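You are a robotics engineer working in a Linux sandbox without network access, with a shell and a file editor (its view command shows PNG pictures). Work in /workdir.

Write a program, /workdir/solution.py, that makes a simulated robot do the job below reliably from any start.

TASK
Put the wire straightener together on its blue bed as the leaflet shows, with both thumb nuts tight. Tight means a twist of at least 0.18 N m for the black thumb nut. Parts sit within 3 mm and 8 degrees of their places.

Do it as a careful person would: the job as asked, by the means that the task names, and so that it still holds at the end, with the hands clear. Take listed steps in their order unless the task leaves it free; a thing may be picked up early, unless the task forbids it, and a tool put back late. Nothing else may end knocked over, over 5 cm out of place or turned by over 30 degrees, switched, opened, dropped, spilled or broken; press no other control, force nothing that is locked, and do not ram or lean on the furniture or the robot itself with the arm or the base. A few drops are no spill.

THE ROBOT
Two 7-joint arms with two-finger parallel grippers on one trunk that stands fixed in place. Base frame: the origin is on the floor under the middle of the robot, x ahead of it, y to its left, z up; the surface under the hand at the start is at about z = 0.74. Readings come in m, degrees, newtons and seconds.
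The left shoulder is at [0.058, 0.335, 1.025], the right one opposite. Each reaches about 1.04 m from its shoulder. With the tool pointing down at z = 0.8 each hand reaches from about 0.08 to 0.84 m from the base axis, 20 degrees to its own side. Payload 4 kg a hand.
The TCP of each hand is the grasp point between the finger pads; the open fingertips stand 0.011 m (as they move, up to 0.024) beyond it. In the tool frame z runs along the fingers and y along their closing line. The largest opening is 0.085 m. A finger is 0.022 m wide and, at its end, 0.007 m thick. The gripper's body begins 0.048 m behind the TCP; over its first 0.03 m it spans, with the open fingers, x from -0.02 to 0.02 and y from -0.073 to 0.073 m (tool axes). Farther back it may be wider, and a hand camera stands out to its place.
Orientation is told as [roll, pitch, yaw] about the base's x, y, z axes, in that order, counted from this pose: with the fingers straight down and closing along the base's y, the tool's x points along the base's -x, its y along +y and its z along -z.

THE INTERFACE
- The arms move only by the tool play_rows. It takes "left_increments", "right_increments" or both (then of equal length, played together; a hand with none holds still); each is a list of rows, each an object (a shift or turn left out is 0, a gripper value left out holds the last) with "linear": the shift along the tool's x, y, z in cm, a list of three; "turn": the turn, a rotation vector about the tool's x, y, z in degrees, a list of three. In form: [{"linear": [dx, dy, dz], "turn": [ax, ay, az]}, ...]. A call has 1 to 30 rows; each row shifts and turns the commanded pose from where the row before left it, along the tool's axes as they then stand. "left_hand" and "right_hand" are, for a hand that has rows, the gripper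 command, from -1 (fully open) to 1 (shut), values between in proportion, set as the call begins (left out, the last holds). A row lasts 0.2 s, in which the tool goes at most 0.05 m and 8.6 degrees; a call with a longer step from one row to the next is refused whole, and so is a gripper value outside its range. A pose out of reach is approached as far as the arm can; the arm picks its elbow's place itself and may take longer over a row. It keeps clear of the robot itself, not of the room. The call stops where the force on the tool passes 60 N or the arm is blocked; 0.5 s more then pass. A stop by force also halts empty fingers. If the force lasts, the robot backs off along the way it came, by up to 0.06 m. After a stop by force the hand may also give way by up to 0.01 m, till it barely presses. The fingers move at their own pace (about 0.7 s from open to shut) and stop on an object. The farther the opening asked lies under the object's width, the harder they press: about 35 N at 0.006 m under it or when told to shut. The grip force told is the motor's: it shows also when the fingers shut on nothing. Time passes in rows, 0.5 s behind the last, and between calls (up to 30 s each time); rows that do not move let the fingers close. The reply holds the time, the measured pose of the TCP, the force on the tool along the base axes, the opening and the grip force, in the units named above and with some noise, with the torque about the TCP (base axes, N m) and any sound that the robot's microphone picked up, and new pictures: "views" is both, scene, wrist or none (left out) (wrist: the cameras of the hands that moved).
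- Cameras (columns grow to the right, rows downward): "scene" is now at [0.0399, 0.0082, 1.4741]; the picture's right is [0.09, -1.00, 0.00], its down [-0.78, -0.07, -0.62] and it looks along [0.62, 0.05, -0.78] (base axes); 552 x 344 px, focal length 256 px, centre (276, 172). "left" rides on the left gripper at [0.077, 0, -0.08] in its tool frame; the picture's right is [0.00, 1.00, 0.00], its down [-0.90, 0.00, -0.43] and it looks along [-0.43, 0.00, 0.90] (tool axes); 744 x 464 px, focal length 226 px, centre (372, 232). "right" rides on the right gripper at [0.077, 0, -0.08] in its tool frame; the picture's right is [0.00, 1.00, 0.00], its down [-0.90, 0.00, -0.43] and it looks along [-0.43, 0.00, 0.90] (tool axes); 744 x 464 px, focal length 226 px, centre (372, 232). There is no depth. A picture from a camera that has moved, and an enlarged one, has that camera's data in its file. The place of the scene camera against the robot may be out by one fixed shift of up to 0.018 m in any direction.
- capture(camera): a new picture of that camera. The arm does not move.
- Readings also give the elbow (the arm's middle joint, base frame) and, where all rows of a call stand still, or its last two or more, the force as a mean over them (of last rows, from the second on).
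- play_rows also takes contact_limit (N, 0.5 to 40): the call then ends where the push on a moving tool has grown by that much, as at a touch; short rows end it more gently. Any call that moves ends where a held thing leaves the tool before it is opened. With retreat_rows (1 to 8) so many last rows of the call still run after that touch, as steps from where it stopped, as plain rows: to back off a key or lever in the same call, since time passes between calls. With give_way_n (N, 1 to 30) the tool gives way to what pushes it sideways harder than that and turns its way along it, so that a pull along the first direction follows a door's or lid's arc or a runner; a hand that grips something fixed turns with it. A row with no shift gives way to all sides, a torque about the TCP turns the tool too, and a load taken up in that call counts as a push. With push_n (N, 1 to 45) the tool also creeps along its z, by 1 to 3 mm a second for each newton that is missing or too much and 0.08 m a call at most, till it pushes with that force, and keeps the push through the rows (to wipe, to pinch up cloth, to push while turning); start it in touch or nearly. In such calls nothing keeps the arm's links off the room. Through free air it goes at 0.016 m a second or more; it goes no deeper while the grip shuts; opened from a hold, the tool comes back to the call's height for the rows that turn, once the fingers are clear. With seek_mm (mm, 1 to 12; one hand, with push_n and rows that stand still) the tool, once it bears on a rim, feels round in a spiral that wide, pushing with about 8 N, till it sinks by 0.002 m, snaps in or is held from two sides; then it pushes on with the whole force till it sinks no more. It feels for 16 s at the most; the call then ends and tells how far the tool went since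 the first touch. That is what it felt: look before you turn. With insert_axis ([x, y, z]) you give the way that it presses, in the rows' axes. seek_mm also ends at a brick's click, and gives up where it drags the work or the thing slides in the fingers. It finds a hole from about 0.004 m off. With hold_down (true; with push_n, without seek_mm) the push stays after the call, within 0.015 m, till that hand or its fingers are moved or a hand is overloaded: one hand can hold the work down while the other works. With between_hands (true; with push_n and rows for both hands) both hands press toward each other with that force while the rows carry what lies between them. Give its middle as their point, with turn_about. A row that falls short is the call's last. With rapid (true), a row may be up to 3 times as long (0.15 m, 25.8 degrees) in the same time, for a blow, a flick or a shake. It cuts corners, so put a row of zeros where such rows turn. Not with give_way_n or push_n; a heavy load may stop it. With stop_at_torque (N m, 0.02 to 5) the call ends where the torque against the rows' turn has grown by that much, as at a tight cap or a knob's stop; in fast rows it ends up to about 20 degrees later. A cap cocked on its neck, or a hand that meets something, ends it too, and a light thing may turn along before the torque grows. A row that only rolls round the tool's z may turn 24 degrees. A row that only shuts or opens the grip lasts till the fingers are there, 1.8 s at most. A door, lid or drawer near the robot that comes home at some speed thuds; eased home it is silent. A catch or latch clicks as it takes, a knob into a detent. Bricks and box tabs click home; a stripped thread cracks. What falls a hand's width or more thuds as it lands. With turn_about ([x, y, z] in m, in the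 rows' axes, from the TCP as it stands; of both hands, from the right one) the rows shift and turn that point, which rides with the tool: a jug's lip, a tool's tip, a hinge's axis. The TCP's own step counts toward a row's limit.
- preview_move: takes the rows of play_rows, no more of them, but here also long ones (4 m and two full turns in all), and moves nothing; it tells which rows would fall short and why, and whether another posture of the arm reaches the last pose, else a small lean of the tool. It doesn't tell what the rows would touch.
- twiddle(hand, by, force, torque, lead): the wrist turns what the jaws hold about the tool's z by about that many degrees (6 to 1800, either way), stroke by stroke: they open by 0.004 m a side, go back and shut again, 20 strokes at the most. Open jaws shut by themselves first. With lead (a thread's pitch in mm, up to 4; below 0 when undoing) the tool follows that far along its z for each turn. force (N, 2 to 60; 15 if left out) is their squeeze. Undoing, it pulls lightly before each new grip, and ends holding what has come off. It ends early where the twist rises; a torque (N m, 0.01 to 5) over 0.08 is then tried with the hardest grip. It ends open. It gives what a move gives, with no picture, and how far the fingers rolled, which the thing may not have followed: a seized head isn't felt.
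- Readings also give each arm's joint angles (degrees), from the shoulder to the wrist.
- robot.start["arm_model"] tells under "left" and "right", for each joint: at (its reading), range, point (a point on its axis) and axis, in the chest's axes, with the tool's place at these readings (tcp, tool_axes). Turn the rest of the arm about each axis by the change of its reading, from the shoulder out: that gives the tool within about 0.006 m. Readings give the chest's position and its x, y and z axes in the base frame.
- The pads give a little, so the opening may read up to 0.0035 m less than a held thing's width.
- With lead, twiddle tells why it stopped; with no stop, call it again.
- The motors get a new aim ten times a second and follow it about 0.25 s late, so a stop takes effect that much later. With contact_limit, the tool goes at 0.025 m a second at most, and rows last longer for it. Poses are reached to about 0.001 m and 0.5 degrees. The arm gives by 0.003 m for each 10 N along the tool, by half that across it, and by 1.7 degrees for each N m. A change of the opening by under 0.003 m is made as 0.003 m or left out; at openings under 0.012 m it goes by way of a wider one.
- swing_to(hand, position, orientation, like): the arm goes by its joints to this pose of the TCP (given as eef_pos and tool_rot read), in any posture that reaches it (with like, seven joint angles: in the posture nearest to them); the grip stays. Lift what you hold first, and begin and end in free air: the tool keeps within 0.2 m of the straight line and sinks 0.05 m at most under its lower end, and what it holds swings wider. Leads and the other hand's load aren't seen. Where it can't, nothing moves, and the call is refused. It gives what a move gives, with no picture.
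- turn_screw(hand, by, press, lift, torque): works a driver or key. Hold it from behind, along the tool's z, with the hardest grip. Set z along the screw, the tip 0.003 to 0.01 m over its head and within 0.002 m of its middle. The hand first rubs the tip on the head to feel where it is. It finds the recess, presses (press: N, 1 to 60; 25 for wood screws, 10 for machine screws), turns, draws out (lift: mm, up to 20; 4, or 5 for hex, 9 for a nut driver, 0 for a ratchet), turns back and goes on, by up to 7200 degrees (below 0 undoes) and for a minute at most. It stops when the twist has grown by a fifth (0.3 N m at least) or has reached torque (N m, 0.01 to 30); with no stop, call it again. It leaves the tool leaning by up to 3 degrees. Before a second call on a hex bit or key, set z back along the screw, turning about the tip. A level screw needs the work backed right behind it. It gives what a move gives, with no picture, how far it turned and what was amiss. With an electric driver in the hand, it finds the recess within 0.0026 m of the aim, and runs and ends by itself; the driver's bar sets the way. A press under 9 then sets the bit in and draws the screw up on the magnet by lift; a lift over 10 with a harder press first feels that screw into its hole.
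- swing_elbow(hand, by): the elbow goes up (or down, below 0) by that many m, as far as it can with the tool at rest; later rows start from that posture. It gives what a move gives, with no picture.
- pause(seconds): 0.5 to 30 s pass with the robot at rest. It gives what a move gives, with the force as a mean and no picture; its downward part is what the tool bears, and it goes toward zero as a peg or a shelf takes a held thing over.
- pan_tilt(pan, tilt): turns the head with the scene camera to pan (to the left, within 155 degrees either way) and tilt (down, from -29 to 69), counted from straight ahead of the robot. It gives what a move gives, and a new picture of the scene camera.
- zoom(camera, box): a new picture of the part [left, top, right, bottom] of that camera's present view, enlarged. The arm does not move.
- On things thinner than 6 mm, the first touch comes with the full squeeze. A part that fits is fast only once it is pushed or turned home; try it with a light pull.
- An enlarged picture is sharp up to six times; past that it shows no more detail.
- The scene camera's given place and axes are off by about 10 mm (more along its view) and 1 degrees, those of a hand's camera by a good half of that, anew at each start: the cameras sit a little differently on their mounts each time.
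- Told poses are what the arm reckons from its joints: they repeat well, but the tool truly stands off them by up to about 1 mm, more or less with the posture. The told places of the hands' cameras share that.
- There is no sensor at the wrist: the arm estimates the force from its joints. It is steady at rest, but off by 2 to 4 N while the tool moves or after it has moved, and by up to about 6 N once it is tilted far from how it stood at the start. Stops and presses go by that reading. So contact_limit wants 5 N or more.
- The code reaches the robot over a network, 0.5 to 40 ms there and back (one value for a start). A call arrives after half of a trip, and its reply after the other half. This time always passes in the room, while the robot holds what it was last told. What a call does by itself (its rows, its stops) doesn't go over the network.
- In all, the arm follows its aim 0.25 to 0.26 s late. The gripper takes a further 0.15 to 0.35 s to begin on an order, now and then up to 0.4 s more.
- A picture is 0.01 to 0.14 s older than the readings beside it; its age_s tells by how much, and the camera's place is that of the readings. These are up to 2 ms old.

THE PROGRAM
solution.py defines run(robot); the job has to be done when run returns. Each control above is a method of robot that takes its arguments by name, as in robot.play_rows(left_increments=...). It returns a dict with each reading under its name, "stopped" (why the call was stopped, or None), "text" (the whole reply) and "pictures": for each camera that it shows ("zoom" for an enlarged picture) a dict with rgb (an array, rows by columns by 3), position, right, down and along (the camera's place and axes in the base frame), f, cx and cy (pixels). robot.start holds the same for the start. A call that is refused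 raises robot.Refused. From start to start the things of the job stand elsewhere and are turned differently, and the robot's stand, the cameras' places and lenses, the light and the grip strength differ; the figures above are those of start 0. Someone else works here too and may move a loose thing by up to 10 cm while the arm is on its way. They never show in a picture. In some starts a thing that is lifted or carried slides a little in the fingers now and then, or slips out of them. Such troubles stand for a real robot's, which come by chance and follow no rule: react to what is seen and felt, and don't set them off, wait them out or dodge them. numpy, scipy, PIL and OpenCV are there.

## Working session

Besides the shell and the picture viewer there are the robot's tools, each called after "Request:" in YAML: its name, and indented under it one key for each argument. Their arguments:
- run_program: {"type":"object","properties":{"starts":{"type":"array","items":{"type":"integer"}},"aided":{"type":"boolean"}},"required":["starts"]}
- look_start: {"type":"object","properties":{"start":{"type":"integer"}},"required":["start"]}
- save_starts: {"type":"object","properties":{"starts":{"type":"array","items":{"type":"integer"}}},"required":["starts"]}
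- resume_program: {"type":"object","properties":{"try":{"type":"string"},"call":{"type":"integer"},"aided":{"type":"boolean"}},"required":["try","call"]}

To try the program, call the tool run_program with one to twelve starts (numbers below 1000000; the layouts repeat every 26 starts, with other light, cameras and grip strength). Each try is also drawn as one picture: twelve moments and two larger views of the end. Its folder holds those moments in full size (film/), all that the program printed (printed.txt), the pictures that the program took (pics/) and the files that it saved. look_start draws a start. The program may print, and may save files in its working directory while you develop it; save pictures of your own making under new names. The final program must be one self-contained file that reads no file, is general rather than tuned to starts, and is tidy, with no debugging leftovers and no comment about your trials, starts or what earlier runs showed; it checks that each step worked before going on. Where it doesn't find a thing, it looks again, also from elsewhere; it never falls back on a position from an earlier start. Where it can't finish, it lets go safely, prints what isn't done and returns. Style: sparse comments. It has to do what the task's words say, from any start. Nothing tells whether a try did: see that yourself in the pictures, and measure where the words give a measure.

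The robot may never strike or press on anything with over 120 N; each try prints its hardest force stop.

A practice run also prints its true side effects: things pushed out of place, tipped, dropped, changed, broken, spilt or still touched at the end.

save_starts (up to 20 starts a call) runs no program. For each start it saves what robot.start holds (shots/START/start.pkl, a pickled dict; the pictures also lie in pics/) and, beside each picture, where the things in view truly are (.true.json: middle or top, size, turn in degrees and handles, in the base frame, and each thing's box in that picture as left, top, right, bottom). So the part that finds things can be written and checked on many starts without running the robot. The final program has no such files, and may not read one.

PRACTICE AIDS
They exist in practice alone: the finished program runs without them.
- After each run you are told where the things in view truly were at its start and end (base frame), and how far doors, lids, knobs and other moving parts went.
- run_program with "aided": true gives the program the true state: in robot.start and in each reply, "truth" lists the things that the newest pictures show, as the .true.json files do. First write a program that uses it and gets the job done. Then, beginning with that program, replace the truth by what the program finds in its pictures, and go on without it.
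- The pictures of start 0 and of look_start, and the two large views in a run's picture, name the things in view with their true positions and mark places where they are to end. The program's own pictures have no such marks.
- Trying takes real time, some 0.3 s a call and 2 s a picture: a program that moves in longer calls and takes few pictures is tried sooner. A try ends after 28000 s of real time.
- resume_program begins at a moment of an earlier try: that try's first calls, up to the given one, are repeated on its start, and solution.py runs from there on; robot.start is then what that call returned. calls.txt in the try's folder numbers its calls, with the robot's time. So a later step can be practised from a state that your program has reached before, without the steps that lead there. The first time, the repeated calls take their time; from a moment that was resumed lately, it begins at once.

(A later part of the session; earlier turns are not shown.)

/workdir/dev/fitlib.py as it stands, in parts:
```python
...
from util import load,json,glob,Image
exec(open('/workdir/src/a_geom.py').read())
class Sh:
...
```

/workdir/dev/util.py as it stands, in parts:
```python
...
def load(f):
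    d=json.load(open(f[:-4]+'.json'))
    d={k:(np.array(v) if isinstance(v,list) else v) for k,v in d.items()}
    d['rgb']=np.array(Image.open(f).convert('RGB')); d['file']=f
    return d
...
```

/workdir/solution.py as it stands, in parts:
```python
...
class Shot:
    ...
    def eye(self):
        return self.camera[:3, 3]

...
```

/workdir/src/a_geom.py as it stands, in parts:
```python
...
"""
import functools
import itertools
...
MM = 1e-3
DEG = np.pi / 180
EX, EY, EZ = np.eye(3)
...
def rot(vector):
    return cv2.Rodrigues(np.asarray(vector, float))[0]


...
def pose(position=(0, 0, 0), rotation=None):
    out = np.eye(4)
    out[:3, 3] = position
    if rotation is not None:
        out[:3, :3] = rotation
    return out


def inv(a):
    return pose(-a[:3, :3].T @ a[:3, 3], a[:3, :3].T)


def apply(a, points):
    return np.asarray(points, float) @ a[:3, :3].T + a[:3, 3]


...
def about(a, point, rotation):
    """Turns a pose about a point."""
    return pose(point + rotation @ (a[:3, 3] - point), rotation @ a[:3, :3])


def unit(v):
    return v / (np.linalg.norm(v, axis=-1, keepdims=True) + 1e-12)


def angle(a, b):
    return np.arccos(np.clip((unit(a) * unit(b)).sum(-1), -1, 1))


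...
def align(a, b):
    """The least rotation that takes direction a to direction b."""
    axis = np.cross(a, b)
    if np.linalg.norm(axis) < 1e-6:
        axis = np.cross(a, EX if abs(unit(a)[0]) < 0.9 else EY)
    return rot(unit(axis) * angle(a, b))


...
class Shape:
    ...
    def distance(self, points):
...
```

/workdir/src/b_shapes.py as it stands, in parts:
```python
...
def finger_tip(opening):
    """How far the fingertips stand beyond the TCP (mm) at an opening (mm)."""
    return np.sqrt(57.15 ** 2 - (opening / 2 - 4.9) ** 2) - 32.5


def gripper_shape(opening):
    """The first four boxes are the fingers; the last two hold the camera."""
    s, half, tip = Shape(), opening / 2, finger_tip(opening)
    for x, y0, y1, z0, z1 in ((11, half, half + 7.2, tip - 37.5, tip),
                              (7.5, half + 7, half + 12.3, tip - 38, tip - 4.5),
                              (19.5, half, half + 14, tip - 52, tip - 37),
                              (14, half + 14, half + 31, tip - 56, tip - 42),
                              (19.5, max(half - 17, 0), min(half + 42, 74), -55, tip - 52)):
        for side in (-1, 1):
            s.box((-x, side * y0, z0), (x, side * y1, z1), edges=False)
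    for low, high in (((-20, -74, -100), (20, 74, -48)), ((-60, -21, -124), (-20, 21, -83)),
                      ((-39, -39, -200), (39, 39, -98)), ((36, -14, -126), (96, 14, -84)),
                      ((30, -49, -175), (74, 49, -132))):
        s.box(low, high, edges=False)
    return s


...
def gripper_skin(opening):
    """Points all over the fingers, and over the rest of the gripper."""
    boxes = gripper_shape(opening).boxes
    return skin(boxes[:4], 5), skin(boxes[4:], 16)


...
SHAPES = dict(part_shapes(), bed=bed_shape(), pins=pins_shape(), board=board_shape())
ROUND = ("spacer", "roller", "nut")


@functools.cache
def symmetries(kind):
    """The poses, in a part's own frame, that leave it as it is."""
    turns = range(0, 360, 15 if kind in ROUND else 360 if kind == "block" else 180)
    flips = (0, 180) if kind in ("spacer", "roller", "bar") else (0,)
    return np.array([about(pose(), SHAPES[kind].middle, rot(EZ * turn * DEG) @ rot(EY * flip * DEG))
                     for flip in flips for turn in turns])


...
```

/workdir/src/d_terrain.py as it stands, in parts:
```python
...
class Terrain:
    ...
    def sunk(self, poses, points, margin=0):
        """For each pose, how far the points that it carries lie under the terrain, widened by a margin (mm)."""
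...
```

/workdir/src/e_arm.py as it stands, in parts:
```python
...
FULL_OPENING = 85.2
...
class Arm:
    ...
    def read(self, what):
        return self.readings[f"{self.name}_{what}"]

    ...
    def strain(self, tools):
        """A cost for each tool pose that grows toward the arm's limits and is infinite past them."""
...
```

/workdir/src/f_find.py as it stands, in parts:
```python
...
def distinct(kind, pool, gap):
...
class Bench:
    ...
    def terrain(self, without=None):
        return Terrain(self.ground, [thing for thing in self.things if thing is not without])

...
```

```bash
cd /workdir && cat > src/g_plan.py <<'E'


# ---------------------------------------------------------------- grips

# The ways to grip each part: the axis that the fingers close along, the width, and the box that their pads touch.
FACES = {
    "block": [(1, 20, (-18, 0, 0), (18, 0, 10)), (0, 36, (0, -10, 0), (0, 10, 10))],
    "bar": [(0, 7, (0, -40, 0), (0, 40, 26)), (1, 80, (-3.5, 0, 0), (3.5, 0, 26)), (2, 26, (-3.5, -40, 13), (3.5, 40, 13))],
    "spacer": [(1, 16, (0, 0, 0.6), (0, 0, 9.4)), (2, 10, (-6, -6, 5), (6, 6, 5))],
    "roller": [(1, 32, (0, 0, 0.6), (0, 0, 13.4)), (2, 14, (-12, -12, 7), (12, 12, 7))],
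    "guide": [(0, 20, (0, -6, 0), (0, 6, 30)), (1, 12, (-10, 0, 0), (10, 0, 30)), (2, 30, (-10, -6, 15), (10, 6, 15))],
    "plate": [(0, 56, (0, -94, 0), (0, 94, 6))],
    "nut": [(1, 26, (0, 0, 4.2), (0, 0, 15.4)), (2, 16, (-6, -6, 8), (6, 6, 8))],
}
# The directions that may point up when a part is set down to be taken anew.
RESTS = {"block": (EZ, EX, -EX, EY, -EY), "bar": (EZ, EX), "guide": (EZ, -EZ, EX, EY), "plate": (EZ,),
         "spacer": (EZ, EX), "roller": (EZ, EX), "nut": (EZ, EX)}
# From ample to tight: the gap at each open finger, the room beside and under it (mm), and the cost.
ROOMS = [(6, 3, 1.9, 0), (3.5, 2, 1.4, 0.8), (2.3, 1, 0.9, 2.5)]
REGRIP_COST = 6

Hold = collections.namedtuple("Hold", "arm tool width gap")
Move = collections.namedtuple("Move", "cost pick put at final")


def grips_on(kind, axis, width, low, high):
    low, high, closing = np.array(low, float), np.array(high, float), np.eye(3)[axis]
    middle, ahead = (low + high) / 2, EX if axis == 2 else -EZ
    patch = np.array(list(itertools.product(*(np.linspace(a, b, int(min(b - a, 60) / 0.8) + 1) for a, b in zip(low, high)))))
    pitches = np.add.outer((-90, 0, 90, 180), (0, 10, 20, 30, 39, 51, 60, 70, 80)).ravel()
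    pitches = [0] if kind in ROUND and axis == 2 else pitches[pitches < 90] if kind in FLIPPABLE else pitches
    sideways = (0, -18, 18, -34, 34) if kind == "plate" else (0, -3, 3, -6, 6, -9, 9)
    for sign, pitch, aside, depth in itertools.product((1, -1)[:1 + (kind == "block")], pitches, sideways, range(-4, 12)):
        z = rot(closing * pitch * DEG) @ ahead
        axes = np.c_[np.cross(sign * closing, z), sign * closing, z]
        on_pad = (patch - middle) @ axes - (aside, 0, depth)
        held = on_pad[(np.abs(on_pad[:, 0]) < 10.3) & (on_pad[:, 2] < -0.5)]
        spread = np.ptp(held, axis=0) if len(held) else np.zeros(3)
        if np.linalg.norm(spread) < 4.5 or -on_pad[:, 2].min() > 0 and spread[2] < 2 or depth > 5 and depth % 2:
            continue
        lever = held[:, 0].mean() + aside
        cost = (5 / np.linalg.norm(spread)) ** 3 + (3 / spread[2]) ** 2 / 2 + (lever / 22) ** 2 + 0.2 * (aside != 0)
        tool = pose((middle + axes @ (aside, 0, depth - finger_tip(width))) * MM, axes)
        yield tool, width, cost
        if aside == 0 or kind == "plate":
            for skew in (-7, 7) if kind not in ROUND and abs(pitch) <= 30 else ():
                yield about(tool, middle * MM, rot(np.cross(closing, ahead) * skew * DEG)), width, cost + 2


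@functools.cache
def grips(kind):
    """Tool poses in a part's frame, with the widths between the fingers and how poorly they hold."""
    points, found = SHAPES[kind].points[::3], []
    for face in FACES[kind]:
        body = gripper_shape(face[1])
        body.boxes = body.boxes[4:]
        found += [grip for grip in grips_on(kind, *face) if body.distance(apply(inv(grip[0]), points)).min() > 3 * MM]
    return tuple(np.array(column) for column in zip(*found))


def approach(tools):
    """The way in: as near straight down as the pads allow."""
    closing = tools[..., :3, 1]
    return unit(closing * closing[..., 2:] - EZ)


def room_for(tools, width, terrain):
    """For each tool pose the index of the amplest room that the terrain leaves, or -1."""
    rooms = np.full(len(tools), -1)
    backed = tools.copy()
    backed[:, :3, 3] -= 0.012 * approach(tools)
    for index, (gap, beside, under, _) in enumerate(ROOMS):
        if width + 2 * gap > FULL_OPENING:
            continue
        (shut, _), (fingers, body) = gripper_skin(width), gripper_skin(round(width + 2 * gap))
        left = np.flatnonzero(rooms < 0)
        for poses, points, margin, clear in ((tools, shut[shut[:, 2] == shut[:, 2].max()][::5], beside, under),
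                                             (tools, np.vstack([fingers, shut]), beside, under),
                                             (backed, fingers, beside, under), (tools, body, 2 * beside + 3, 3 * under)):
            left = left[terrain.sunk(poses[left], points, margin) < -clear * MM]
        rooms[left] = index
    return rooms


class Holds:
    """What each grip on a part at a pose costs each arm, over all the part's symmetries."""

    def __init__(self, arms, kind, at, terrain, steepest):
        table, self.widths, _ = grips(kind)
        self.arms, self.places = arms, at @ symmetries(kind)
        self.tools = self.places[:, None] @ table
        lean, slant = angle(self.tools[..., :3, 2], -EZ), np.abs(self.tools[..., 2, 1])
        fair = (lean < steepest * DEG) & (slant < max(slant.min() + 0.14, 0.2)) & (slant < 0.65)
        costs = np.full((len(arms), *fair.shape), np.inf)
        costs[:, fair] = [arm.strain(self.tools[fair]) for arm in arms]
        self.rooms = np.full(fair.shape, -1)
        for width in set(self.widths):
            some = np.isfinite(costs).any(0) & (self.widths == width)
            self.rooms[some] = room_for(self.tools[some], width, terrain)
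        costs += np.array([room[3] for room in ROOMS] + [np.inf])[self.rooms] + 1.5 * (lean / (steepest * DEG)) ** 2
        self.costs, self.best = costs.min(1), costs.argmin(1)

    def hold(self, arm, grip):
        index = self.best[arm, grip], grip
        return Hold(self.arms[arm], self.tools[index], self.widths[grip], ROOMS[self.rooms[index]][0])

    def place(self, arm, grip):
        return self.places[self.best[arm, grip]]


def resting(kind, rotation, spot):
    shape = SHAPES[kind]
    return pose(spot - (rotation @ shape.middle) * (1, 1, 0) - EZ * (shape.hull @ rotation[2]).min(), rotation)


def stopovers(arms, kind, spot, terrain):
    """Ways to set a part down at a spot, each with the ways to take it up from how it then lies."""
    def turned(ups):
        pool = np.array([rot(EZ * yaw * DEG) @ align(up, EZ) for up in ups for yaw in range(0, 360, 30)])
        return [Holds(arms, kind, resting(kind, r, spot), terrain, 62) for r in distinct(kind, pool, 10 * DEG)]

    stops = [(holds, holds) for holds in turned(RESTS[kind])]
    if kind == "spacer":  # too small to be turned all the way, it tips onto its end by itself
        stops += [(holds, stops[0][1]) for holds in turned([rot(EY * 30 * DEG) @ EZ])]
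    return stops


def plan(arms, thing, seat, terrain, spots):
    """The first move of the cheapest way to bring a part to its seat, if need be by way of a free spot."""
    poor = grips(thing.kind)[2]
    pick, put = Holds(arms, thing.kind, thing.at, terrain, 62), Holds(arms, thing.kind, seat, terrain, 32)
    targets, onward = [put], put.costs[None]
    for spot in spots:
        if (pick.costs + poor + onward).min() < REGRIP_COST + 2 * len(targets[1:2]) * REGRIP_COST:
            break
        stops = stopovers(arms, thing.kind, spot, terrain)
        targets, onward = [put] + [down for down, _ in stops], put.costs[None]
        for _ in range(3):
            values = [REGRIP_COST + (up.costs + poor + onward.min(0)).min() for _, up in stops]
            onward = np.array([put.costs] + [down.costs + value for (down, _), value in zip(stops, values)])
        if np.isfinite(pick.costs + onward).any():
            break
    total = pick.costs + poor + onward
    target, arm, grip = np.unravel_index(total.argmin(), total.shape)
    return Move(total.min(), pick.hold(arm, grip), targets[target].hold(arm, grip), targets[target].place(arm, grip), target == 0)
E
python3 - <<'E'
p='/workdir/src/g_plan.py'; s=open(p).read()
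s=s.replace("< REGRIP_COST + 2 * len(targets[1:2]) * REGRIP_COST:","< REGRIP_COST + 1:")
s=s.replace("or -on_pad[:, 2].min() > 0 and spread[2] < 2 or depth","or spread[2] < 2 and axis < 2 and kind not in ROUND or depth")
s=s.replace("(3 / spread[2]) ** 2 / 2","(2 / (0.5 - held[:, 2].mean())) ** 2")
open(p,'w').write(s)
p='/workdir/src/b_shapes.py'; s=open(p).read()
s=s.replace('ROUND = ("spacer", "roller", "nut")\n','ROUND = ("spacer", "roller", "nut")\nFLIPPABLE = ("spacer", "roller", "bar")\n').replace('if kind in ("spacer", "roller", "bar") else','if kind in FLIPPABLE else')
s=s.replace("((-39, -39, -200), (39, 39, -98)), ((36","((-39, -39, -200), (39, 39, -98)), ((36")
open(p,'w').write(s)
p='/workdir/src/a_geom.py'; s=open(p).read()
s=s.replace("import functools","import collections\nimport functools")
open(p,'w').write(s)
E
cat > dev/e7.py <<'E'
from off import *
import time
for k in COUNTS:
    t=time.time(); g=grips(k); print(k,len(g[0]),round(time.time()-t,1),np.percentile(g[2],[0,50,100]).round(2))
print([len(x) for x in gripper_skin(30)])
st=pickle.load(open('/workdir/shots/0/start.pkl','rb')); print(st['arm_model']['left'].keys(), st['arm_model']['left']['range'])
E
cd dev && python3 e7.py
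```

```text
block 13552 6.6 [0.02 0.33 3.25]
bar 3779 2.3 [0.03 0.38 3.65]
spacer 1077 0.5 [0.06 0.61 2.69]
roller 1195 0.7 [0.03 0.46 2.51]
guide 10356 4.8 [0.03 0.32 2.35]
plate 1262 1.1 [0.04 2.41 5.15]
nut 2051 1.0 [0.06 0.52 2.37]
[436, 748]
dict_keys(['at', 'range', 'point', 'axis', 'slides', 'tcp', 'tool_axes']) [[-175.0, 175.0], [-126.0, 126.0], [-175.0, 175.0], [2.0, 145.0], [-175.0, 175.0], [-117.0, 117.0], [-175.0, 175.0]]
```

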